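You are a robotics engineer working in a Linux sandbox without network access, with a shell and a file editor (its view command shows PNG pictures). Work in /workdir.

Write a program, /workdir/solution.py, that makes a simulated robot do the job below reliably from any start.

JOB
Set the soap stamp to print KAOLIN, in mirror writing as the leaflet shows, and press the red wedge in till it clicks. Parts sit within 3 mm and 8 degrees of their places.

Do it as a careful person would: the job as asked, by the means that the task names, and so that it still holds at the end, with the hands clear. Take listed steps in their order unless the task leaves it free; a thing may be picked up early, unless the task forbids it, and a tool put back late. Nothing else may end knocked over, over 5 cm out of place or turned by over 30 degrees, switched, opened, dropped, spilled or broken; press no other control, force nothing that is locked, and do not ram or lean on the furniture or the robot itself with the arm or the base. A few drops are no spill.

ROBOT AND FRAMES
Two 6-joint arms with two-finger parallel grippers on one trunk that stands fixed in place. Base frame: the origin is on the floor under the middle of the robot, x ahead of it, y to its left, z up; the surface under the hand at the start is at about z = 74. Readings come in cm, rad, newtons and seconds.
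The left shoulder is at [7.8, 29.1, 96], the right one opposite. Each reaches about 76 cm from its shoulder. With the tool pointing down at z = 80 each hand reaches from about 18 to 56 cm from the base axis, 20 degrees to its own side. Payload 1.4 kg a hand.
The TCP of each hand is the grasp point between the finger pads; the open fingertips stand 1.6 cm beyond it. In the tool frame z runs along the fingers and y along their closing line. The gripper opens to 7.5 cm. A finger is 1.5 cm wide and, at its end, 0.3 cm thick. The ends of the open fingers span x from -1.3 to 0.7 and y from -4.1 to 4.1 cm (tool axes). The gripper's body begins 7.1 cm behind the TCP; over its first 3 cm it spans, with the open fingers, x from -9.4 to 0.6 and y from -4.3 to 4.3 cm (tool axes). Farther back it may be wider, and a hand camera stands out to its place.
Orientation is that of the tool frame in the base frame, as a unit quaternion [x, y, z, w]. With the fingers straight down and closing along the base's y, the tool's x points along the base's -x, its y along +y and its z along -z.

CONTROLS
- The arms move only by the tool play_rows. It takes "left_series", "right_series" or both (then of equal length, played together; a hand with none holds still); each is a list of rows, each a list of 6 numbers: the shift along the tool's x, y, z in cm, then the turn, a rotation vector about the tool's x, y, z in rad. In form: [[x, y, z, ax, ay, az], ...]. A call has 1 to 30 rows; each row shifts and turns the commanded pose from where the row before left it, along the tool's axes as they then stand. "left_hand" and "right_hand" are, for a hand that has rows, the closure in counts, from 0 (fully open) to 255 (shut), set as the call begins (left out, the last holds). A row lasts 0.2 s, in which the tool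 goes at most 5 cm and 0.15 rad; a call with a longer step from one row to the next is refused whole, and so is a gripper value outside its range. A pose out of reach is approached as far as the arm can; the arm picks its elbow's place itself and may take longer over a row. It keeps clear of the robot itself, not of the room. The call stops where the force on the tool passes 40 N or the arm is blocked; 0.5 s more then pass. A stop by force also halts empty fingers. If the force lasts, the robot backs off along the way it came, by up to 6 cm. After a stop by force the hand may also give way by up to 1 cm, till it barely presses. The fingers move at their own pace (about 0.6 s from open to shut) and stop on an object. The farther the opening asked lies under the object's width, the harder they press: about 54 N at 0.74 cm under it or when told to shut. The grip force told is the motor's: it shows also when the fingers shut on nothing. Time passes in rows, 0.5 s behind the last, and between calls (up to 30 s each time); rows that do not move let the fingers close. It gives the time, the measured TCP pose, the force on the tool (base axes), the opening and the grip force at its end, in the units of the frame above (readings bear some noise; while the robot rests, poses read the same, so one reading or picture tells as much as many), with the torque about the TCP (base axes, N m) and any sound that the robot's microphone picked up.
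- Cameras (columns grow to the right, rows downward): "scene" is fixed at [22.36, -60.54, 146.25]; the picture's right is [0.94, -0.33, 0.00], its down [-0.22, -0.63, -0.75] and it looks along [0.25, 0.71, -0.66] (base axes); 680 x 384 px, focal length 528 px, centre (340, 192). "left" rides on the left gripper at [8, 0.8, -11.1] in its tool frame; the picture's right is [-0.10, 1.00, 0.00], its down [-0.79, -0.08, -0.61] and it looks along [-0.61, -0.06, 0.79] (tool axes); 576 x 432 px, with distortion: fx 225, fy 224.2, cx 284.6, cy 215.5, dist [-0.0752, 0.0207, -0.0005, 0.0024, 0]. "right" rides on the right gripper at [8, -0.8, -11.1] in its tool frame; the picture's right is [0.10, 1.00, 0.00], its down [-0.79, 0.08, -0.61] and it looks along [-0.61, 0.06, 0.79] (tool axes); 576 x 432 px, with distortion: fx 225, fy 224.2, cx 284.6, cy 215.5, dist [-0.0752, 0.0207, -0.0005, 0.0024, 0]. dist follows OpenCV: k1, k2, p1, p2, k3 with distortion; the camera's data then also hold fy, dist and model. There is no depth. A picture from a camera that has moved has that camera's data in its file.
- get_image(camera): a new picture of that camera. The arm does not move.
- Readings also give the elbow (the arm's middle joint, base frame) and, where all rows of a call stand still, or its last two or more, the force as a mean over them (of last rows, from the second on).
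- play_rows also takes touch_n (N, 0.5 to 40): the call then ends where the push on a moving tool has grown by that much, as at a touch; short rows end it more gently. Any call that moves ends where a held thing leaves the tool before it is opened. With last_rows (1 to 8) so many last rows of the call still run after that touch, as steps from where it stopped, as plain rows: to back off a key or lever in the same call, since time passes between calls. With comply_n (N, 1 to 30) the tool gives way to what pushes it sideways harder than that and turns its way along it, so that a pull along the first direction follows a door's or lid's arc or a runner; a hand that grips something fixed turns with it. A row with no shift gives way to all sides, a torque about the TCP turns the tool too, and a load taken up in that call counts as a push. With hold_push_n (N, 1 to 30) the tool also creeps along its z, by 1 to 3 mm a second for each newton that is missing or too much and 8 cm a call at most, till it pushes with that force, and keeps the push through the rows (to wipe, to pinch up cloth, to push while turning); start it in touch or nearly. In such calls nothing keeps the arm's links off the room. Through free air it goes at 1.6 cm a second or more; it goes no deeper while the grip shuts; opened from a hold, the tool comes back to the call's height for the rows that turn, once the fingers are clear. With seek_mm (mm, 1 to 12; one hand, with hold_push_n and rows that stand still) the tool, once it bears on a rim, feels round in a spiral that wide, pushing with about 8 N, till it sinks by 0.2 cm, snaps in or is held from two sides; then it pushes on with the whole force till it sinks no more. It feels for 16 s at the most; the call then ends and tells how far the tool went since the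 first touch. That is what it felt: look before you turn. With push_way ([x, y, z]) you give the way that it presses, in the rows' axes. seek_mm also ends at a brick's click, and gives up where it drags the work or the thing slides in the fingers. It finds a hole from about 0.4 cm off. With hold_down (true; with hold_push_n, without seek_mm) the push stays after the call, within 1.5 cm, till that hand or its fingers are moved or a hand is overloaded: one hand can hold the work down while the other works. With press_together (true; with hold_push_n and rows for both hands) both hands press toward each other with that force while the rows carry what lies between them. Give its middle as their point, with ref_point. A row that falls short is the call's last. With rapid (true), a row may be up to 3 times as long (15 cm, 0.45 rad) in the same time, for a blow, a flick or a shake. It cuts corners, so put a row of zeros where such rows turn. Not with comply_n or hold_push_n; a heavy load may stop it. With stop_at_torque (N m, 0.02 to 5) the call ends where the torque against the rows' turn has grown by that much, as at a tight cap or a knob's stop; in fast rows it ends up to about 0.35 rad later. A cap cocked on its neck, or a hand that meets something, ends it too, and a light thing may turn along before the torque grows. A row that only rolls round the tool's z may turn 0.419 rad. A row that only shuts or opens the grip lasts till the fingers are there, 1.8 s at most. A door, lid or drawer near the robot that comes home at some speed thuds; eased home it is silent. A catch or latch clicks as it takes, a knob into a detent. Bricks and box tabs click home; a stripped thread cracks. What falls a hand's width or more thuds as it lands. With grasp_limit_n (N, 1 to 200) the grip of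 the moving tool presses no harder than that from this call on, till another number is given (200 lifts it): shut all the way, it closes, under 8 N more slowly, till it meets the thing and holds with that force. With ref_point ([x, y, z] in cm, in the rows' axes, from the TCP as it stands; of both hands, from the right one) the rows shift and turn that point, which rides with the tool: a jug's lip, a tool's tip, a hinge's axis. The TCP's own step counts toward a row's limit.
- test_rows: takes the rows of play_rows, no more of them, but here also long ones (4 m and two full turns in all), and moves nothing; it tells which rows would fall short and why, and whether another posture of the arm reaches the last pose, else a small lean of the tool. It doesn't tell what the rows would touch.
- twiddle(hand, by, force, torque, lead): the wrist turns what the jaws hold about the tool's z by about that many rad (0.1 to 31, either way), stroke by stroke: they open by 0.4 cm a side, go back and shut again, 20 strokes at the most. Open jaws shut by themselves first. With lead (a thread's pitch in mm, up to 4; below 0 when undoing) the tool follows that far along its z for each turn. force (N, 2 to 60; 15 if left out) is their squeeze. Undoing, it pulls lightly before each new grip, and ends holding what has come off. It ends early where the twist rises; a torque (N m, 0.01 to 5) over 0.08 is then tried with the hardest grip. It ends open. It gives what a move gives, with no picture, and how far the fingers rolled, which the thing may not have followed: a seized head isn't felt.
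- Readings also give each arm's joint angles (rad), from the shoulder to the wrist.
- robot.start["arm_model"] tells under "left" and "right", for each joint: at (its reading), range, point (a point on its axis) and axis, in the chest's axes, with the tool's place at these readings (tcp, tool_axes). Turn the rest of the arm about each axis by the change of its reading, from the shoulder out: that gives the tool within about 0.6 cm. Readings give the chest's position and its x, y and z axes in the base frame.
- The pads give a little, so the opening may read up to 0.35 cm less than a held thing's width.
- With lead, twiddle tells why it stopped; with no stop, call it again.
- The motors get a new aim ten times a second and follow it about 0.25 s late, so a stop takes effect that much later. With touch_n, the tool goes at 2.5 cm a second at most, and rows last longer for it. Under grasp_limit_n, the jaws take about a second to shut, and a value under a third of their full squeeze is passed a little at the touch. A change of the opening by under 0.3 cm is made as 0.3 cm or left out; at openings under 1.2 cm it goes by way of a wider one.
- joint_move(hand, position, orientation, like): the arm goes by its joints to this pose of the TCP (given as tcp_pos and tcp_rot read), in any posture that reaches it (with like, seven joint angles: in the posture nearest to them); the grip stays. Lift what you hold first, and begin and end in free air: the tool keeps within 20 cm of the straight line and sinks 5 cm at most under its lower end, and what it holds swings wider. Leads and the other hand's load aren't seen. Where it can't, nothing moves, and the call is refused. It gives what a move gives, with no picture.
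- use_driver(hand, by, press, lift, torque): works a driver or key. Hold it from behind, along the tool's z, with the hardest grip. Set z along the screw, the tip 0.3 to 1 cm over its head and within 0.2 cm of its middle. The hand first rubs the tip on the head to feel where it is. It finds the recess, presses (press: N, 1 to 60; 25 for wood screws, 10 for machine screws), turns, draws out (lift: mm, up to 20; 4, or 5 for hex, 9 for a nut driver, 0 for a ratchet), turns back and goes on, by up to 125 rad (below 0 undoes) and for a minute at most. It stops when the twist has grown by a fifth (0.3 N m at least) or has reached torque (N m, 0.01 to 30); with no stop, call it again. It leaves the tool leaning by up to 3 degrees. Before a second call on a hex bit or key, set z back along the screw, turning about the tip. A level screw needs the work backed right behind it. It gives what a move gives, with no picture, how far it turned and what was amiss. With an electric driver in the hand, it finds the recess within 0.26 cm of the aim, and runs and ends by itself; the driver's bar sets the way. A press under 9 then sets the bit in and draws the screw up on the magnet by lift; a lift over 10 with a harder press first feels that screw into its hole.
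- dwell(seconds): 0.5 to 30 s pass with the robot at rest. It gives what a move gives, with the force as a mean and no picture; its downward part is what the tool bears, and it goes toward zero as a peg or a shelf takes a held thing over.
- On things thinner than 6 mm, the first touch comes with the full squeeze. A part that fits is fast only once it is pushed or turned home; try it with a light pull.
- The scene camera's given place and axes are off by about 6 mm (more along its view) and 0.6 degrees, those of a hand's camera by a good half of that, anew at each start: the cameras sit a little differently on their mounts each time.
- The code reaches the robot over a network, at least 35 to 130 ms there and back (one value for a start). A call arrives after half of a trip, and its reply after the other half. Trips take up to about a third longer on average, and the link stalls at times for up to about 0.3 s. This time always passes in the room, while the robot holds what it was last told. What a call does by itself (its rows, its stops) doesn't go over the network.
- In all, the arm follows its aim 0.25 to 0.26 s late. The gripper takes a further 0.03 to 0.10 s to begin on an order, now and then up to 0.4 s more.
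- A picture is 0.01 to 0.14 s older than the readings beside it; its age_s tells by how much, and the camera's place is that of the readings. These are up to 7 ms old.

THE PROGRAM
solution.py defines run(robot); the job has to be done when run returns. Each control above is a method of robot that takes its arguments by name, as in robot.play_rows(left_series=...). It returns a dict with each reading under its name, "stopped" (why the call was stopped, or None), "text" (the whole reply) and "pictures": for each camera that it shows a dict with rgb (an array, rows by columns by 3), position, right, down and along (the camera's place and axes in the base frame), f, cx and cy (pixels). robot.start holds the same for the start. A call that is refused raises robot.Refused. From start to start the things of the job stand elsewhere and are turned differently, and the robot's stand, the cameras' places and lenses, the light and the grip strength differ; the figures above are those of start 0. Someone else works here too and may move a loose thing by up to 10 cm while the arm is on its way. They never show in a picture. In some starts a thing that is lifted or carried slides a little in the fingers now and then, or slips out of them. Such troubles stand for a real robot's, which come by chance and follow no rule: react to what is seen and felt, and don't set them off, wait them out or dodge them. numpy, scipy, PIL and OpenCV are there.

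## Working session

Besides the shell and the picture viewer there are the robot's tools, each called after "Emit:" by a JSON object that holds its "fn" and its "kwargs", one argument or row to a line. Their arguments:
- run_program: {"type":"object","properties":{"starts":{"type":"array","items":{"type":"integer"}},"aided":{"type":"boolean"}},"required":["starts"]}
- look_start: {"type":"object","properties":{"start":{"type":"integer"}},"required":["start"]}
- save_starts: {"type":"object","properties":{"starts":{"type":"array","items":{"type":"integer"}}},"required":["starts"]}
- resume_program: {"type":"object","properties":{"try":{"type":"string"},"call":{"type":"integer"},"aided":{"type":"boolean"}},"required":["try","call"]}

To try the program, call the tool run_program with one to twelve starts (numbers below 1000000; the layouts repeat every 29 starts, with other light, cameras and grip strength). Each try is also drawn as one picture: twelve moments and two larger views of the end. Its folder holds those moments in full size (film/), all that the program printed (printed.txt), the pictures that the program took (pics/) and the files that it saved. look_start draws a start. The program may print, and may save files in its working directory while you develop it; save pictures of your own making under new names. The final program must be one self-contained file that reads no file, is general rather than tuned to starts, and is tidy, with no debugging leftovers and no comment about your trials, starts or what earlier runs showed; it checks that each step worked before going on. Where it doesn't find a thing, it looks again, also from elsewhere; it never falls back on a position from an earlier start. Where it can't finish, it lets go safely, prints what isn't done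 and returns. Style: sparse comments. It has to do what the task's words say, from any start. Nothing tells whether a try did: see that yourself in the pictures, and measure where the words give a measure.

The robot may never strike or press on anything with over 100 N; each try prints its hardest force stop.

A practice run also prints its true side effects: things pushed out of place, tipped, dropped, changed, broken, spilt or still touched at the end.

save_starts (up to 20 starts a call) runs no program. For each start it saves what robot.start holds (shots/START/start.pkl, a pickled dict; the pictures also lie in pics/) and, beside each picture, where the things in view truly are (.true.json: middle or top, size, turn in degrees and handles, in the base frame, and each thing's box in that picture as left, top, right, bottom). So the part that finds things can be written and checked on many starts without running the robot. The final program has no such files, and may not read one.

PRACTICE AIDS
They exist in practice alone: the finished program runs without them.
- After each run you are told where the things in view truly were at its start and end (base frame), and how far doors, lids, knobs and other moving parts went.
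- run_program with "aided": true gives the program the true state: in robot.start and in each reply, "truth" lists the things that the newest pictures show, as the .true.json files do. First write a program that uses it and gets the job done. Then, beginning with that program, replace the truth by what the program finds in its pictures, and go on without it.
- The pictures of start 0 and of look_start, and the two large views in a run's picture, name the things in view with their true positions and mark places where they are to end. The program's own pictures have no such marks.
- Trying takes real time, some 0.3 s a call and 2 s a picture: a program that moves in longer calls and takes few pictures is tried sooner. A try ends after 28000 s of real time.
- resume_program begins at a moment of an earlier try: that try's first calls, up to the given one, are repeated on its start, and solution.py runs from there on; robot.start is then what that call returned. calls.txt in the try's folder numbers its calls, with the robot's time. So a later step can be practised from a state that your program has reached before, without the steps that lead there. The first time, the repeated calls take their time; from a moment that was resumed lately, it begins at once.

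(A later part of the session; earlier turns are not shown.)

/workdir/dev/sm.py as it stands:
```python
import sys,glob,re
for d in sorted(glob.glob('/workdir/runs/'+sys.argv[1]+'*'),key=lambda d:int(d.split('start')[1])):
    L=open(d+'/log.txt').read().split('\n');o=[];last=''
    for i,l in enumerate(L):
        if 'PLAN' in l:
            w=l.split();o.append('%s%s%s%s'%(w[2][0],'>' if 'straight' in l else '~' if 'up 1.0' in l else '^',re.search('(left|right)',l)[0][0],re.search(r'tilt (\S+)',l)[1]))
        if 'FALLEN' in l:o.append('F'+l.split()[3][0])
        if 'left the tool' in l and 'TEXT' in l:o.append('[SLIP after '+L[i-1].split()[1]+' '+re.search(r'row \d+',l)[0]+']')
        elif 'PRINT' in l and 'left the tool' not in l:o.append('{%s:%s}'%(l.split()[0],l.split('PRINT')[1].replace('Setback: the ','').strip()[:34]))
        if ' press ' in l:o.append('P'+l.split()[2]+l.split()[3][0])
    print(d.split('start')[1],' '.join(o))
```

Emit:
{"fn": "run_program", "kwargs": {
  "starts": [118,119,120,121,122,123,124,125,126,127,128,129],
  "aided": false
}}

```text
start 118: the program ran to its end; ended at 542 s after 257 calls; force stops 0; side effects: none; picture: runs/051_start118/film.png
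truly, at the start (base frame, cm): stamp holder middle [36.2, -4.4, 75.8], turned 89.0 degrees; letter n block middle [43.7, 2.6, 75.2], turned -163.0 degrees; letter i block middle [49.0, 10.4, 75.2], turned -178.0 degrees; letter l block middle [52.5, 6.7, 75.2], turned 159.0 degrees; letter o block middle [51.7, -15.3, 75.2], turned -46.0 degrees; letter a block middle [56.5, 10.1, 75.2], turned 170.0 degrees; letter k block middle [53.8, 2.4, 75.2], turned -110.0 degrees; lock wedge middle [61.5, 5.3, 75.0], turned 66.0 degrees; letter e block middle [49.8, -8.0, 75.2], turned -90.0 degrees; letter t block middle [43.3, 15.0, 75.2], turned -90.0 degrees; mould tube middle [53.3, -26.0, 80.0], turned -90.0 degrees; silicone end plug middle [47.8, -35.0, 75.0], turned -90.0 degrees; battery pack middle [47.3, 33.0, 76.2], turned -90.0 degrees; kaolin dose jar middle [56.3, 31.5, 76.7], turned -90.0 degrees; flower screen middle [56.8, -35.0, 75.1], turned -90.0 degrees; clamp knob middle [47.3, 40.5, 75.0], turned -90.0 degrees
truly, at the end (base frame, cm): stamp holder middle [36.2, -4.4, 75.8], turned 89.0 degrees; letter n block middle [36.1, -8.5, 77.9], turned 89.0 degrees; letter i block middle [36.2, -7.3, 77.9], turned 89.0 degrees; letter l block middle [36.1, -6.1, 77.9], turned 89.0 degrees; letter o block middle [36.2, -4.7, 77.9], turned -91.0 degrees; letter a block middle [36.2, -3.2, 77.9], turned 89.0 degrees; letter k block middle [36.2, -1.8, 77.9], turned 89.0 degrees; lock wedge middle [36.2, -0.4, 77.8], turned 89.0 degrees; battery pack middle [47.3, 33.0, 76.2], turned -90.0 degrees; silicone end plug middle [47.8, -35.0, 75.0], turned -90.0 degrees; mould tube middle [53.3, -26.0, 80.0], turned -90.0 degrees; column mould base middle [54.8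, -50.0, 82.5], turned -90.0 degrees; holder arm middle [55.3, 43.3, 74.7], turned 180.0 degrees; kaolin dose jar middle [56.3, 31.5, 76.7], turned -90.0 degrees; flower screen middle [56.8, -35.0, 75.1], turned -90.0 degrees; letter t block middle [43.3, 15.0, 75.2], turned -90.0 degrees
Setback: the left arm stopped: stopped in row 7 (left hand): the held thing left the tool; the commanded pose is now the measured one
The stamp reads KAOLIN in mirror writing, and the wedge has clicked.
calls 257 pics 61 time 542.2 cpu 30

start 119: the program ran to its end; ended at 986 s after 432 calls; force stops 0; side effects: none; picture: runs/051_start119/film.png
truly, at the start (base frame, cm): stamp holder middle [41.3, 18.3, 75.8], turned 157.0 degrees; letter n block middle [36.3, 27.9, 75.2], turned -126.0 degrees; letter i block middle [52.1, 11.2, 75.2], turned -18.0 degrees; letter l block middle [53.4, 25.5, 75.2], turned 42.0 degrees; letter o block middle [63.3, 6.7, 75.2], turned -9.0 degrees; letter a block middle [53.0, 32.2, 75.2], turned -171.0 degrees; letter k block middle [59.1, 20.3, 75.2], turned 179.0 degrees; lock wedge middle [39.4, -0.1, 75.0], turned -9.0 degrees; letter t block middle [48.3, 30.0, 75.2], turned -90.0 degrees; mould tube middle [58.3, -11.0, 80.0], turned -90.0 degrees; letter e block middle [54.8, 7.0, 75.2], turned -90.0 degrees; silicone end plug middle [52.8, -20.0, 75.0], turned -90.0 degrees; battery pack middle [52.3, 48.0, 76.2], turned -90.0 degrees; kaolin dose jar middle [61.3, 46.5, 76.7], turned -90.0 degrees; clamp knob middle [52.3, 55.5, 75.0], turned -90.0 degrees; flower screen middle [61.8, -20.0, 75.1], turned -90.0 degrees
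truly, at the end (base frame, cm): stamp holder middle [41.3, 18.3, 75.8], turned 157.0 degrees; letter n block middle [45.0, 16.7, 77.9], turned 157.0 degrees; letter i block middle [43.9, 17.2, 77.9], turned -23.0 degrees; letter l block middle [42.8, 17.6, 77.9], turned 157.0 degrees; letter o block middle [41.6, 18.2, 77.9], turned -23.0 degrees; letter a block middle [40.3, 18.7, 77.9], turned 157.0 degrees; letter k block middle [38.9, 19.3, 77.9], turned 156.0 degrees; lock wedge middle [37.6, 19.9, 77.8], turned -23.0 degrees; letter t block middle [48.0, 29.9, 75.2], turned -87.0 degrees; battery pack middle [52.3, 48.0, 76.2], turned -90.0 degrees; kaolin dose jar middle [61.3, 46.5, 76.7], turned -90.0 degrees; column mould base middle [59.8, -35.0, 82.5], turned -90.0 degrees; silicone end plug middle [52.8, -20.0, 75.0], turned -90.0 degrees
Setback: the L isn't where it was
Setback: the left arm stopped: stopped in row 7 (left hand): the held thing left the tool; the commanded pose is now the measured one
Setback: the left arm stopped: stopped in row 9 (left hand): the held thing left the tool; the commanded pose is now the measured one
Setback: the A isn't where it was
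Setback: the A has moved
The stamp reads KAOLIN in mirror writing, and the wedge has clicked.
calls 432 pics 103 time 986.2 cpu 53

start 120: the program ran to its end; ended at 546 s after 253 calls; force stops 0; side effects: none; picture: runs/051_start120/film.png
truly, at the start (base frame, cm): stamp holder middle [51.2, 7.1, 75.8], turned -12.0 degrees; letter n block middle [40.6, 3.9, 75.2], turned -123.0 degrees; letter i block middle [48.6, -8.9, 75.2], turned -39.0 degrees; letter l block middle [63.4, 0.7, 75.2], turned 5.0 degrees; letter o block middle [43.0, -0.8, 75.2], turned 142.0 degrees; letter a block middle [37.5, 16.6, 75.2], turned -42.0 degrees; letter k block middle [35.1, -7.1, 75.2], turned -160.0 degrees; lock wedge middle [55.0, 15.2, 75.0], turned 115.0 degrees; letter t block middle [48.3, 15.0, 75.2], turned -90.0 degrees; mould tube middle [58.3, -26.0, 80.0], turned -90.0 degrees; letter e block middle [54.8, -8.0, 75.2], turned -90.0 degrees; silicone end plug middle [52.8, -35.0, 75.0], turned -90.0 degrees; battery pack middle [52.3, 33.0, 76.2], turned -90.0 degrees; flower screen middle [61.8, -35.0, 75.1], turned -90.0 degrees; kaolin dose jar middle [61.3, 31.5, 76.7], turned -90.0 degrees; clamp knob middle [52.3, 40.5, 75.0], turned -90.0 degrees
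truly, at the end (base frame, cm): stamp holder middle [51.2, 7.1, 75.8], turned -12.0 degrees; letter n block middle [47.2, 8.0, 77.9], turned -12.0 degrees; letter i block middle [48.4, 7.8, 77.9], turned -12.0 degrees; letter l block middle [49.5, 7.5, 77.9], turned -12.0 degrees; letter o block middle [50.9, 7.2, 77.9], turned 168.0 degrees; letter a block middle [52.3, 6.9, 77.9], turned -12.0 degrees; letter k block middle [53.7, 6.6, 77.9], turned -12.0 degrees; lock wedge middle [55.1, 6.3, 77.8], turned 167.0 degrees; battery pack middle [52.3, 33.0, 76.2], turned -90.0 degrees; silicone end plug middle [52.8, -35.0, 75.0], turned -90.0 degrees; mould tube middle [58.3, -26.0, 80.0], turned -90.0 degrees; holder arm middle [60.3, 43.3, 74.7], turned 180.0 degrees; letter t block middle [48.3, 15.0, 75.2], turned -90.0 degrees; column mould base middle [59.8, -50.0, 82.5], turned -90.0 degrees; kaolin dose jar middle [61.3, 31.5, 76.7], turned -90.0 degrees; flower screen middle [61.8, -35.0, 75.1], turned -90.0 degrees
The stamp reads KAOLIN in mirror writing, and the wedge has clicked.
calls 253 pics 59 time 545.9 cpu 29

start 121: the program ran to its end; ended at 939 s after 423 calls; force stops 0; side effects: none; picture: runs/051_start121/film.png
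truly, at the start (base frame, cm): stamp holder middle [55.5, 20.8, 75.8], turned 66.0 degrees; letter n block middle [50.8, 32.1, 75.2], turned -40.0 degrees; letter i block middle [43.5, -7.6, 75.2], turned 57.0 degrees; letter l block middle [34.3, 16.6, 75.2], turned 13.0 degrees; letter o block middle [52.4, 5.6, 75.2], turned -39.0 degrees; letter a block middle [49.0, -7.6, 75.2], turned -171.0 degrees; letter k block middle [58.8, -8.7, 75.2], turned -15.0 degrees; lock wedge middle [54.0, -1.7, 75.0], turned -166.0 degrees; letter t block middle [43.3, 20.0, 75.2], turned -90.0 degrees; mould tube middle [53.3, -21.0, 80.0], turned -90.0 degrees; letter e block middle [49.8, -3.0, 75.2], turned -90.0 degrees; battery pack middle [47.3, 38.0, 76.2], turned -90.0 degrees; silicone end plug middle [47.8, -30.0, 75.0], turned -90.0 degrees; kaolin dose jar middle [56.3, 36.5, 76.7], turned -90.0 degrees; clamp knob middle [47.3, 45.5, 75.0], turned -90.0 degrees; stand post middle [47.3, 52.5, 82.8], turned -90.0 degrees
truly, at the end (base frame, cm): stamp holder middle [55.4, 21.0, 75.8], turned 67.0 degrees; letter n block middle [53.8, 17.2, 77.9], turned -113.0 degrees; letter i block middle [54.2, 18.3, 77.9], turned -113.0 degrees; letter l block middle [54.7, 19.4, 77.9], turned 67.0 degrees; letter o block middle [55.2, 20.7, 77.9], turned 67.0 degrees; letter a block middle [55.8, 22.0, 77.9], turned 67.0 degrees; letter k block middle [56.3, 23.3, 77.9], turned 67.0 degrees; lock wedge middle [57.0, 24.7, 77.8], turned 66.0 degrees; stand post middle [47.3, 52.5, 82.8], turned -90.0 degrees; battery pack middle [47.3, 38.0, 76.2], turned -90.0 degrees; clamp knob middle [47.3, 45.5, 75.0], turned -90.0 degrees; silicone end plug middle [47.8, -30.0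, 75.0], turned -90.0 degrees; letter t block middle [43.3, 20.0, 75.2], turned -90.0 degrees; kaolin dose jar middle [56.3, 36.5, 76.7], turned -90.0 degrees; holder arm middle [55.3, 48.3, 74.7], turned 180.0 degrees; column mould base middle [54.8, -45.0, 82.5], turned -90.0 degrees
Setback: the left arm stopped: stopped in row 11 (left hand): the held thing left the tool; the commanded pose is now the measured one
Setback: the left arm stopped: stopped in row 9 (left hand): the held thing left the tool; the commanded pose is now the measured one
Setback: the left arm stopped: stopped in row 3 (left hand): the arm was blocked (hand on something outside); the commanded pose is now the measured one
Setback: the left hand didn't open freely
The stamp reads KAOLIN in mirror writing, and the wedge has clicked.
calls 423 pics 94 time 939.4 cpu 47

start 122: the program ran to its end; ended at 1293 s after 517 calls; force stops 0; side effects: st e was pushed out of place; st holder is still touched; st l does not stay where it was left; st i does not stay where it was left; st n does not stay where it was left; picture: runs/051_start122/film.png
truly, at the start (base frame, cm): stamp holder middle [43.6, 5.8, 75.8], turned -99.0 degrees; letter n block middle [54.0, 8.4, 75.2], turned 69.0 degrees; letter i block middle [59.3, -14.4, 75.2], turned -109.0 degrees; letter l block middle [34.1, 29.8, 75.2], turned -108.0 degrees; letter o block middle [61.1, 18.4, 75.2], turned 145.0 degrees; letter a block middle [34.5, 15.2, 75.2], turned 178.0 degrees; letter k block middle [45.4, 16.3, 75.2], turned 82.0 degrees; lock wedge middle [57.7, 13.1, 75.0], turned -43.0 degrees; letter t block middle [43.3, 20.0, 75.2], turned -90.0 degrees; battery pack middle [47.3, 38.0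, 76.2], turned -90.0 degrees; letter e block middle [49.8, -3.0, 75.2], turned -90.0 degrees; mould tube middle [53.3, -21.0, 80.0], turned -90.0 degrees; kaolin dose jar middle [56.3, 36.5, 76.7], turned -90.0 degrees; clamp knob middle [47.3, 45.5, 75.0], turned -90.0 degrees; stand post middle [47.3, 52.5, 82.8], turned -90.0 degrees; silicone end plug middle [47.8, -30.0, 75.0], turned -90.0 degrees
truly, at the end (base frame, cm): stamp holder middle [28.2, -41.1, 90.3], turned 180.0 degrees; letter n block middle [32.1, -41.1, 87.8], turned 0.0 degrees; letter i block middle [31.5, -41.1, 88.9], turned 180.0 degrees; letter l block middle [30.9, -41.1, 89.9], turned 180.0 degrees; letter o block middle [30.1, -41.1, 91.1], turned 180.0 degrees; letter a block middle [42.8, 18.1, 75.0], turned 137.0 degrees; letter k block middle [45.4, 16.3, 75.2], turned 82.0 degrees; lock wedge middle [57.7, 13.1, 75.0], turned -43.0 degrees; stand post middle [47.3, 52.5, 82.8], turned -90.0 degrees; battery pack middle [47.3, 38.0, 76.2], turned -90.0 degrees; clamp knob middle [47.3, 45.5, 75.0], turned -90.0 degrees; silicone end plug middle [47.8, -30.0, 75.0], turned -90.0 degrees; column mould base middle [54.8, -45.0, 82.5], turned -90.0 degrees; letter t block middle [43.3, 20.1, 75.2], turned -90.0 degrees; mould tube middle [53.3, -21.0, 80.0], turned -90.0 degrees; kaolin dose jar middle [56.3, 36.5, 76.7], turned -90.0 degrees
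Setback: the left arm stopped: stopped in row 9 (left hand): the held thing left the tool; the commanded pose is now the measured one
Setback: the left arm stopped: stopped in row 9 (left hand): the held thing left the tool; the commanded pose is now the measured one
Setback: the O lay in the channel
Setback: the A has moved
Setback: the left arm stopped: stopped in row 12 (left hand): the held thing left the tool; the commanded pose is now the measured one
Setback: the A isn't to be found
Setback: the left arm stopped: stopped in row 2 (left hand): the held thing left the tool; the commanded pose is now the measured one
Setback: the A isn't to be found
Not done: the wedge and the letters A, K aren't set.
calls 517 pics 134 time 1292.7 cpu 90

start 123: the program ran to its end; ended at 760 s after 345 calls; force stops 0; side effects: none; picture: runs/051_start123/film.png
truly, at the start (base frame, cm): stamp holder middle [48.4, 8.3, 75.8], turned -179.0 degrees; letter n block middle [40.9, -0.7, 75.2], turned 120.0 degrees; letter i block middle [33.3, -4.9, 75.2], turned -93.0 degrees; letter l block middle [53.8, -5.4, 75.2], turned -79.0 degrees; letter o block middle [61.5, 18.1, 75.2], turned 105.0 degrees; letter a block middle [49.1, 21.3, 75.2], turned -121.0 degrees; letter k block middle [36.8, 0.7, 75.2], turned -165.0 degrees; lock wedge middle [42.3, 25.1, 75.0], turned -16.0 degrees; letter t block middle [43.3, 20.0, 75.2], turned -90.0 degrees; battery pack middle [47.3, 38.0, 76.2], turned -90.0 degrees; letter e block middle [49.8, -3.0, 75.2], turned -90.0 degrees; kaolin dose jar middle [56.3, 36.5, 76.7], turned -90.0 degrees; clamp knob middle [47.3, 45.5, 75.0], turned -90.0 degrees; mould tube middle [53.3, -21.0, 80.0], turned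 -90.0 degrees; stand post middle [47.3, 52.5, 82.8], turned -90.0 degrees; silicone end plug middle [47.8, -30.0, 75.0], turned -90.0 degrees
truly, at the end (base frame, cm): stamp holder middle [48.5, 8.3, 75.8], turned -179.0 degrees; letter n block middle [52.5, 8.4, 77.9], turned -179.0 degrees; letter i block middle [51.3, 8.4, 77.9], turned 1.0 degrees; letter l block middle [50.1, 8.4, 77.9], turned -179.0 degrees; letter o block middle [48.7, 8.4, 77.9], turned -179.0 degrees; letter a block middle [47.3, 8.3, 77.9], turned -179.0 degrees; letter k block middle [45.9, 8.3, 77.9], turned -178.0 degrees; lock wedge middle [44.4, 8.3, 77.8], turned -179.0 degrees; stand post middle [47.3, 52.5, 82.8], turned -90.0 degrees; battery pack middle [47.3, 38.0, 76.2], turned -90.0 degrees; clamp knob middle [47.3, 45.5, 75.0], turned -90.0 degrees; silicone end plug middle [47.8, -30.0, 75.0], turned -90.0 degrees; letter t block middle [43.3, 20.0, 75.2], turned -90.0 degrees; kaolin dose jar middle [56.3, 36.5, 76.7], turned -90.0 degrees; column mould base middle [54.8, -45.0, 82.5], turned -90.0 degrees; holder arm middle [55.3, 48.3, 74.7], turned -180.0 degrees
Setback: the left arm stopped: stopped in row 16 (left hand): the held thing left the tool; the commanded pose is now the measured one
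Setback: the left arm stopped: stopped in row 11 (left hand): the held thing left the tool; the commanded pose is now the measured one
The stamp reads KAOLIN in mirror writing, and the wedge has clicked.
calls 345 pics 82 time 760.2 cpu 42

start 124: the program ran to its end; ended at 568 s after 260 calls; force stops 0; side effects: none; picture: runs/051_start124/film.png
truly, at the start (base frame, cm): stamp holder middle [46.1, 5.6, 75.8], turned -128.0 degrees; letter n block middle [57.4, 16.1, 75.2], turned 39.0 degrees; letter i block middle [57.5, -3.7, 75.2], turned 98.0 degrees; letter l block middle [34.1, -11.8, 75.2], turned -5.0 degrees; letter o block middle [45.2, -15.3, 75.2], turned -52.0 degrees; letter a block middle [60.2, 23.0, 75.2], turned -107.0 degrees; letter k block middle [34.7, -0.4, 75.2], turned -106.0 degrees; lock wedge middle [60.4, 5.8, 75.0], turned 13.0 degrees; letter t block middle [48.3, 15.0, 75.2], turned -90.0 degrees; mould tube middle [58.3, -26.0, 80.0], turned -90.0 degrees; silicone end plug middle [52.8, -35.0, 75.0], turned -90.0 degrees; letter e block middle [54.8, -8.0, 75.2], turned -90.0 degrees; battery pack middle [52.3, 33.0, 76.2], turned -90.0 degrees; flower screen middle [61.8, -35.0, 75.1], turned -90.0 degrees; kaolin dose jar middle [61.3, 31.5, 76.7], turned -90.0 degrees; clamp knob middle [52.3, 40.5, 75.0], turned -90.0 degrees
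truly, at the end (base frame, cm): stamp holder middle [46.1, 5.6, 75.8], turned -128.0 degrees; letter n block middle [48.7, 8.8, 77.9], turned 52.0 degrees; letter i block middle [47.9, 7.9, 77.9], turned -128.0 degrees; letter l block middle [47.2, 6.9, 77.9], turned -128.0 degrees; letter o block middle [46.3, 5.8, 77.9], turned 52.0 degrees; letter a block middle [45.4, 4.7, 77.9], turned -127.0 degrees; letter k block middle [44.5, 3.6, 77.9], turned -127.0 degrees; lock wedge middle [43.6, 2.4, 77.8], turned -129.0 degrees; stand post middle [52.3, 47.5, 82.8], turned -90.0 degrees; battery pack middle [52.3, 33.0, 76.2], turned -90.0 degrees; silicone end plug middle [52.8, -35.0, 75.0], turned -90.0 degrees; mould tube middle [58.3, -26.0, 80.0], turned -90.0 degrees; column mould base middle [59.8, -50.0, 82.5], turned -90.0 degrees; holder arm middle [60.3, 43.3, 74.7], turned 180.0 degrees; flower screen middle [61.8, -35.0, 75.1], turned -90.0 degrees; letter t block middle [48.3, 15.0, 75.2], turned -90.0 degrees
The stamp reads KAOLIN in mirror writing, and the wedge has clicked.
calls 260 pics 61 time 568.4 cpu 25

start 125: the program ran to its end; ended at 501 s after 243 calls; force stops 0; side effects: none; picture: runs/051_start125/film.png
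truly, at the start (base frame, cm): stamp holder middle [43.5, 5.7, 75.8], turned -97.0 degrees; letter n block middle [49.3, 15.4, 75.2], turned 141.0 degrees; letter i block middle [62.9, 8.8, 75.2], turned -124.0 degrees; letter l block middle [52.6, 3.1, 75.2], turned -25.0 degrees; letter o block middle [54.4, 23.9, 75.2], turned 134.0 degrees; letter a block middle [49.1, 19.1, 75.2], turned -177.0 degrees; letter k block middle [46.3, -5.5, 75.2], turned 9.0 degrees; lock wedge middle [33.8, 3.1, 75.0], turned -47.0 degrees; letter t block middle [43.3, 20.0, 75.2], turned -90.0 degrees; battery pack middle [47.3, 38.0, 76.2], turned -90.0 degrees; letter e block middle [49.8, -3.0, 75.2], turned -90.0 degrees; kaolin dose jar middle [56.3, 36.5, 76.7], turned -90.0 degrees; clamp knob middle [47.3, 45.5, 75.0], turned -90.0 degrees; mould tube middle [53.3, -21.0, 80.0], turned -90.0 degrees; stand post middle [47.3, 52.5, 82.8], turned -90.0 degrees; silicone end plug middle [47.8, -30.0, 75.0], turned -90.0 degrees
truly, at the end (base frame, cm): stamp holder middle [43.5, 5.7, 75.8], turned -97.0 degrees; letter n block middle [44.0, 9.7, 77.9], turned -97.0 degrees; letter i block middle [43.9, 8.6, 77.9], turned 83.0 degrees; letter l block middle [43.7, 7.4, 77.9], turned -97.0 degrees; letter o block middle [43.6, 6.0, 77.9], turned 83.0 degrees; letter a block middle [43.4, 4.6, 77.9], turned -97.0 degrees; letter k block middle [43.2, 3.2, 77.9], turned -97.0 degrees; lock wedge middle [43.0, 1.7, 77.8], turned -98.0 degrees; stand post middle [47.3, 52.5, 82.8], turned -90.0 degrees; battery pack middle [47.3, 38.0, 76.2], turned -90.0 degrees; clamp knob middle [47.3, 45.5, 75.0], turned -90.0 degrees; silicone end plug middle [47.8, -30.0, 75.0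], turned -90.0 degrees; letter t block middle [43.3, 20.0, 75.2], turned -90.0 degrees; kaolin dose jar middle [56.3, 36.5, 76.7], turned -90.0 degrees; column mould base middle [54.8, -45.0, 82.5], turned -90.0 degrees; holder arm middle [55.3, 48.3, 74.7], turned -180.0 degrees
The stamp reads KAOLIN in mirror writing, and the wedge has clicked.
calls 243 pics 63 time 500.6 cpu 32

start 126: the program ran to its end; ended at 483 s after 234 calls; force stops 0; side effects: none; picture: runs/051_start126/film.png
truly, at the start (base frame, cm): stamp holder middle [34.3, -1.9, 75.8], turned 25.0 degrees; letter n block middle [39.6, 19.5, 75.2], turned 49.0 degrees; letter i block middle [53.5, 8.9, 75.2], turned 115.0 degrees; letter l block middle [47.3, 29.6, 75.2], turned 64.0 degrees; letter o block middle [55.4, 31.1, 75.2], turned -153.0 degrees; letter a block middle [38.5, 40.4, 75.2], turned -117.0 degrees; letter k block middle [39.4, 9.3, 75.2], turned -136.0 degrees; lock wedge middle [50.9, 22.5, 75.0], turned 147.0 degrees; battery pack middle [47.3, 48.0, 76.2], turned -90.0 degrees; mould tube middle [53.3, -11.0, 80.0], turned -90.0 degrees; clamp knob middle [47.3, 55.5, 75.0], turned -90.0 degrees; silicone end plug middle [47.8, -20.0, 75.0], turned -90.0 degrees; letter e block middle [49.8, 7.0, 75.2], turned -90.0 degrees; letter t block middle [43.3, 30.0, 75.2], turned -90.0 degrees; kaolin dose jar middle [56.3, 46.5, 76.7], turned -90.0 degrees; holder arm middle [55.3, 58.3, 74.7], turned -180.0 degrees
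truly, at the end (base frame, cm): stamp holder middle [34.3, -1.9, 75.8], turned 25.0 degrees; letter n block middle [30.6, -3.7, 77.9], turned -155.0 degrees; letter i block middle [31.7, -3.2, 77.9], turned 25.0 degrees; letter l block middle [32.7, -2.6, 77.9], turned 25.0 degrees; letter o block middle [34.0, -2.1, 77.9], turned -155.0 degrees; letter a block middle [35.3, -1.5, 77.9], turned 25.0 degrees; letter k block middle [36.6, -0.9, 77.9], turned 26.0 degrees; lock wedge middle [37.9, -0.2, 77.8], turned -155.0 degrees; battery pack middle [47.3, 48.0, 76.2], turned -90.0 degrees; letter t block middle [43.3, 30.0, 75.2], turned -90.0 degrees; stand post middle [47.3, 62.5, 82.8], turned -90.0 degrees; clamp knob middle [47.3, 55.5, 75.0], turned -90.0 degrees; kaolin dose jar middle [56.3, 46.5, 76.7], turned -90.0 degrees; column mould base middle [54.8, -35.0, 82.5], turned -90.0 degrees; silicone end plug middle [47.8, -20.0, 75.0], turned -90.0 degrees; holder arm middle [55.3, 58.3, 74.7], turned -180.0 degrees
The stamp reads KAOLIN in mirror writing, and the wedge has clicked.
calls 234 pics 60 time 483.2 cpu 26

start 127: the program ran to its end; ended at 775 s after 347 calls; force stops 0; side effects: none; picture: runs/051_start127/film.png
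truly, at the start (base frame, cm): stamp holder middle [52.0, 4.9, 75.8], turned -101.0 degrees; letter n block middle [41.8, -10.5, 75.2], turned 151.0 degrees; letter i block middle [50.3, -4.8, 75.2], turned -95.0 degrees; letter l block middle [44.3, -17.2, 75.2], turned -115.0 degrees; letter o block middle [34.4, -20.1, 75.2], turned -120.0 degrees; letter a block middle [43.4, -3.7, 75.2], turned 0.0 degrees; letter k block middle [55.4, -22.9, 75.2], turned -4.0 degrees; lock wedge middle [37.7, -6.9, 75.0], turned 3.0 degrees; letter t block middle [43.3, 10.0, 75.2], turned -90.0 degrees; mould tube middle [53.3, -31.0, 80.0], turned -90.0 degrees; letter e block middle [49.8, -13.0, 75.2], turned -90.0 degrees; silicone end plug middle [47.8, -40.0, 75.0], turned -90.0 degrees; battery pack middle [47.3, 28.0, 76.2], turned -90.0 degrees; flower screen middle [56.8, -40.0, 75.1], turned -90.0 degrees; pull rod middle [66.3, -41.0, 83.0], turned -90.0 degrees; kaolin dose jar middle [56.3, 26.5, 76.7], turned -90.0 degrees
truly, at the end (base frame, cm): stamp holder middle [51.9, 4.9, 75.8], turned -101.0 degrees; letter n block middle [52.7, 8.9, 77.9], turned -101.0 degrees; letter i block middle [52.4, 7.7, 77.9], turned -101.0 degrees; letter l block middle [52.2, 6.5, 77.9], turned -101.0 degrees; letter o block middle [51.9, 5.2, 77.9], turned 79.0 degrees; letter a block middle [51.7, 3.8, 77.9], turned -101.0 degrees; letter k block middle [51.4, 2.4, 77.9], turned -101.0 degrees; lock wedge middle [51.1, 0.9, 77.8], turned 79.0 degrees; silicone end plug middle [47.8, -40.0, 75.0], turned -90.0 degrees; mould tube middle [53.3, -31.0, 80.0], turned -90.0 degrees; holder arm middle [55.3, 38.3, 74.7], turned 180.0 degrees; flower screen middle [56.8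, -40.0, 75.1], turned -90.0 degrees; column mould base middle [54.8, -55.0, 82.5], turned -90.0 degrees; kaolin dose jar middle [56.3, 26.5, 76.7], turned -90.0 degrees; pull rod middle [66.3, -41.0, 83.0], turned -90.0 degrees; letter t block middle [43.3, 10.0, 75.2], turned -90.0 degrees
Setback: the right arm stopped: stopped in row 2 (right hand): the held thing left the tool; the commanded pose is now the measured one
Setback: the K has moved
Setback: the left hand didn't open freely
The stamp reads KAOLIN in mirror writing, and the wedge has clicked.
calls 347 pics 81 time 775.2 cpu 50

start 128: the program ran to its end; ended at 486 s after 236 calls; force stops 0; side effects: none; picture: runs/051_start128/film.png
truly, at the start (base frame, cm): stamp holder middle [62.8, 2.1, 75.8], turned -98.0 degrees; letter n block middle [52.2, 13.3, 75.2], turned -121.0 degrees; letter i block middle [48.2, 16.6, 75.2], turned 84.0 degrees; letter l block middle [55.9, 33.1, 75.2], turned 89.0 degrees; letter o block middle [36.5, 15.8, 75.2], turned -133.0 degrees; letter a block middle [57.6, 13.5, 75.2], turned -119.0 degrees; letter k block middle [46.2, 26.5, 75.2], turned 36.0 degrees; lock wedge middle [39.1, 28.0, 75.0], turned -78.0 degrees; letter t block middle [48.3, 30.0, 75.2], turned -90.0 degrees; mould tube middle [58.3, -11.0, 80.0], turned -90.0 degrees; letter e block middle [54.8, 7.0, 75.2], turned -90.0 degrees; silicone end plug middle [52.8, -20.0, 75.0], turned -90.0 degrees; flower screen middle [61.8, -20.0, 75.1], turned -90.0 degrees
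truly, at the end (base frame, cm): stamp holder middle [41.1, 0.7, 75.8], turned -98.0 degrees; letter n block middle [41.6, 4.8, 77.9], turned 82.0 degrees; letter i block middle [41.5, 3.6, 77.9], turned 82.0 degrees; letter l block middle [41.4, 2.4, 77.9], turned -98.0 degrees; letter o block middle [41.2, 1.0, 77.9], turned 82.0 degrees; letter a block middle [41.0, -0.4, 77.9], turned -98.0 degrees; letter k block middle [40.8, -1.8, 77.9], turned -98.0 degrees; lock wedge middle [40.6, -3.3, 77.8], turned -98.0 degrees; letter t block middle [48.3, 30.0, 75.2], turned -90.0 degrees; battery pack middle [52.3, 48.0, 76.2], turned -90.0 degrees; stand post middle [52.3, 62.5, 82.8], turned -90.0 degrees; kaolin dose jar middle [61.3, 46.5, 76.7], turned -90.0 degrees; column mould base middle [59.8, -35.0, 82.5], turned -90.0 degrees; silicone end plug middle [52.8, -20.0, 75.0], turned -90.0 degrees; holder arm middle [60.3, 58.3, 74.7], turned 180.0 degrees
The stamp reads KAOLIN in mirror writing, and the wedge has clicked.
calls 236 pics 57 time 486.2 cpu 23

start 129: the program ran to its end; ended at 546 s after 259 calls; force stops 0; side effects: none; picture: runs/051_start129/film.png
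truly, at the start (base frame, cm): stamp holder middle [40.0, -10.4, 75.8], turned -21.0 degrees; letter n block middle [33.1, 5.1, 75.2], turned 5.0 degrees; letter i block middle [53.6, -3.6, 75.2], turned -154.0 degrees; letter l block middle [52.7, 11.7, 75.2], turned 150.0 degrees; letter o block middle [34.0, -18.7, 75.2], turned 131.0 degrees; letter a block middle [58.0, -11.1, 75.2], turned 123.0 degrees; letter k block middle [37.6, 0.2, 75.2], turned 6.0 degrees; lock wedge middle [56.1, 17.8, 75.0], turned -132.0 degrees; stand post middle [47.3, 42.5, 82.8], turned -90.0 degrees; clamp knob middle [47.3, 35.5, 75.0], turned -90.0 degrees; battery pack middle [47.3, 28.0, 76.2], turned -90.0 degrees; letter e block middle [49.8, -13.0, 75.2], turned -90.0 degrees; holder arm middle [55.3, 38.3, 74.7], turned 180.0 degrees; mould tube middle [53.3, -31.0, 80.0], turned -90.0 degrees; kaolin dose jar middle [56.3, 26.5, 76.7], turned -90.0 degrees; silicone end plug middle [47.8, -40.0, 75.0], turned -90.0 degrees
truly, at the end (base frame, cm): stamp holder middle [40.0, -10.4, 75.8], turned -21.0 degrees; letter n block middle [36.2, -8.9, 77.9], turned -21.0 degrees; letter i block middle [37.3, -9.4, 77.9], turned 159.0 degrees; letter l block middle [38.4, -9.8, 77.9], turned -21.0 degrees; letter o block middle [39.7, -10.3, 77.9], turned 159.0 degrees; letter a block middle [41.0, -10.8, 77.9], turned -21.0 degrees; letter k block middle [42.3, -11.3, 77.9], turned -21.0 degrees; lock wedge middle [43.8, -11.9, 77.8], turned 159.0 degrees; stand post middle [47.3, 42.5, 82.8], turned -90.0 degrees; silicone end plug middle [47.8, -40.0, 75.0], turned -90.0 degrees; clamp knob middle [47.3, 35.5, 75.0], turned -90.0 degrees; battery pack middle [47.3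, 28.0, 76.2], turned -90.0 degrees; mould tube middle [53.3, -31.0, 80.0], turned -90.0 degrees; holder arm middle [55.3, 38.3, 74.7], turned 180.0 degrees; flower screen middle [56.8, -40.0, 75.1], turned -90.0 degrees; column mould base middle [54.8, -55.0, 82.5], turned -90.0 degrees
Setback: the N has moved
Setback: the N has moved
The stamp reads KAOLIN in mirror writing, and the wedge has clicked.
calls 259 pics 61 time 546.1 cpu 30
```

```bash
cd /workdir && python3 dev/sm.py 051 | cut -c1-700; grep -n "PRINT\|PLAN\|FALLEN\|squeeze" runs/051_start122/log.txt | cut -c1-170
```

```text
118 N>l20 I>l20 L>l20 O>r-0 A>l20 [SLIP after squeeze row 7] A>l20 K~l30 K>r10 w~l38 w>r10 P18T {542:The stamp reads KAOLIN in mirror w} {542:calls 257 pics 61 time 542.2 cpu 3}
119 N>l10 I>l20 L~l10 {151:L isn't where it was} L~l10 L>l10 O~l38 O>l10 A>l10 [SLIP after squeeze row 7] A>l10 [SLIP after squeeze row 9] FT A^l30 A^r44 A~l20 {587:A isn't where it was} FT A^r44 A^l10 A^r44 A>l0 {813:A has moved} A>l0 K>l20 w>l10 P20T {986:The stamp reads KAOLIN in mirror w} {986:calls 432 pics 103 time 986.2 cpu }
120 N>l10 I~r10 I>l20 L~r44 L>l20 O>l20 A>l20 K~r10 K>l20 w>l20 P16T {546:The stamp reads KAOLIN in mirror w} {546:calls 253 pics 59 time 545.9 cpu 2}
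121 N~l38 N>l10 [SLIP after squeeze row 11] FT N^l10 N^l44 N>l10 I>l-12 L>l20 O>l20 A~r20 A>l20 K~r38 K>l20 [SLIP after squeeze row 9] FT K^r44 K>l20 w~r30 w>l20 {904:left arm stopped: stopped in row 3} {930:left hand didn't open freely} {939:The stamp reads KAOLIN in mirror w} {939:calls 423 pics 94 time 939.4 cpu 4}
122 N~l20 N>l10 I~r38 I>l20 L>l10 O~l30 [SLIP after squeeze row 9] FT O^l30 O^r44 O>l10 [SLIP after line row 9] {644:O lay in the channel} O>r20 A>l-0 {729:A has moved} A~l20 [SLIP after squeeze row 12] {920:A isn't to be found} [SLIP after line row 2] FF {1285:A isn't to be found} {1293:Not done: the wedge and the letter} {1293:calls 517 pics 134 time 1292.7 cpu}
123 N>l20 I>l20 L~r20 L>l20 O~l30 [SLIP after line row 16] O>l10 A>l10 K>l10 w>l10 [SLIP after squeeze row 11] FT w^l44 w^l10 w^l44 w~l10 w>l10 P16T {760:The stamp reads KAOLIN in mirror w} {760:calls 345 pics 82 time 760.2 cpu 4}
124 N>l20 I~r30 I>l20 L>l20 O>r20 A~l30 A>l10 K>l10 w~r44 w>l20 P18T {568:The stamp reads KAOLIN in mirror w} {568:calls 260 pics 61 time 568.4 cpu 2}
125 N>l-0 I~l38 I>l20 L>l20 O>l10 A~l10 A>l10 K>l20 w>l10 P16T {501:The stamp reads KAOLIN in mirror w} {501:calls 243 pics 63 time 500.6 cpu 3}
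126 N>l10 I>l20 L>l10 O~l30 O>l10 A>l10 K>l10 w>l10 P18T {483:The stamp reads KAOLIN in mirror w} {483:calls 234 pics 60 time 483.2 cpu 2}
127 N~r10 N>l-12 I~r20 I>l-12 L~r10 L>l-12 O~r10 O>l-12 A~r10 A>l-12 K~r0 [SLIP after line row 2] K~r20 {575:K has moved} K~r20 K>r30 w>r30 {763:left hand didn't open freely} {775:The stamp reads KAOLIN in mirror w} {775:calls 347 pics 81 time 775.2 cpu 5}
128 N>l20 I>l-0 L>l10 O>l10 A~l30 A>l10 K>l20 w>l20 P19T {486:The stamp reads KAOLIN in mirror w} {486:calls 236 pics 57 time 486.2 cpu 2}
129 N>r10 {59:N has moved} N>r-0 {66:N has moved} N>r-0 I>r20 L~l20 L>r20 O>r10 A~r30 A>r10 K>r10 w~l20 w>r10 P17T {546:The stamp reads KAOLIN in mirror w} {546:calls 259 pics 61 time 546.1 cpu 3}
11:   50 PLAN N call 22 stage [37.  6.] up 1.0>1.0 left tilt 20 merit 14.3 at [53.83  7.73] q [-0.43  1.06  1.08  0.67 -0.03  0.05]
18:   69   squeeze 1.35 16.1
25:   90 PLAN N call 38 straight left tilt 10 merit 7.5 at [36.53  6.19] q [-0.65  0.69  1.76  0.54 -0.05 -0.16]
32:  109   squeeze 1.93 21.4
46:  140 PLAN I call 62 stage [43. -6.] up 1.0>1.0 right tilt 38 merit 11.5 at [ 58.6 -15. ] q [0.37 0.96 1.36 0.27 0.39 0.6 ]
53:  164   squeeze 0.94 22.8
60:  185 PLAN I call 79 straight left tilt 20 merit 6.3 at [43.29 -5.76] q [-0.76  1.    1.18  0.62  0.03  0.21]
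70:  213   squeeze 1.91 19.8
87:  241 PLAN L call 106 straight left tilt 10 merit 6.8 at [34.24 28.3 ] q [-0.01  0.39  2.28  0.44 -0.18 -1.15]
97:  268   squeeze 1.93 22.5
111:  294 PLAN O call 131 stage [52. 15.] up 1.0>1.0 left tilt 30 merit 13.5 at [60.88 17.77] q [-0.18  1.07  1.1   0.5   0.21  0.49]
118:  315   squeeze 1.93 21.4
120:  317 PRINT Setback: the left arm stopped: stopped in row 9 (left hand): the held thing left the tool; the commanded pose is now the measured one
133:  348   FALLEN O True [60.63 14.74 75.  ] z [ 0.23 -0.97 -0.  ] x [0.97 0.23 0.  ] TRUE None None None
134:  348 PLAN O call 158 stage [37.  6.] up -0.0>-0.0 left tilt 30 merit 10.2 at [60.05 14.6 ] q [-0.32  1.09  1.06  0.54 -0.28 -0.39]
142:  368   squeeze 2.38 20.8
149:  390 PLAN O call 174 stage [37.  6.] up -0.0>1.0 right tilt 44 merit 4.4 at [36.26  6.35] q [1.06 0.88 1.52 0.51 0.72 1.27]
163:  425   squeeze 1.35 23.4
170:  451 PLAN O call 197 straight left tilt 10 merit 7.1 at [36.83  6.14] q [-0.69  0.69  1.76  0.64  0.15  1.27]
177:  477   squeeze 1.93 21.0
180:  483 PRINT Setback: the left arm stopped: stopped in row 9 (left hand): the held thing left the tool; the commanded pose is now the measured one
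234:  642   squeeze 1.95 20.4
236:  644 PRINT Setback: the O lay in the channel
242:  663 PLAN O call 276 straight right tilt 20 merit 6.6 at [36.03  9.13] q [0.95 1.   1.18 0.8  0.28 1.09]
249:  686   squeeze 1.93 21.5
263:  714 PLAN A call 299 straight left tilt -0 merit 6.2 at [33.68 14.51] q [-0.45  0.61  1.93  0.62 -0.01 -0.3 ]
266:  729 PRINT Setback: the A has moved
267:  729 PLAN A call 304 stage [40. 15.] up 1.0>1.0 left tilt 20 merit 14.0 at [41.82 14.69] q [-0.36  0.65  1.85  0.53  0.32  1.28]
278:  754   squeeze 1.33 21.8
280:  757 PRINT Setback: the left arm stopped: stopped in row 12 (left hand): the held thing left the tool; the commanded pose is now the measured one
331:  897   squeeze 3.64 17.9
338:  914   squeeze 0.0 2.8
339:  920 PRINT Setback: the A isn't to be found
398: 1090 PRINT Setback: the left arm stopped: stopped in row 2 (left hand): the held thing left the tool; the commanded pose is now the measured one
441: 1205   FALLEN A False TRUE None None None
459: 1258   squeeze 0.11 0.1
466: 1279   squeeze 0.0 0.1
467: 1285 PRINT Setback: the A isn't to be found
469: 1293 PRINT Not done: the wedge and the letters A, K aren't set.
470: 1293 PRINT calls 517 pics 134 time 1292.7 cpu 90
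```

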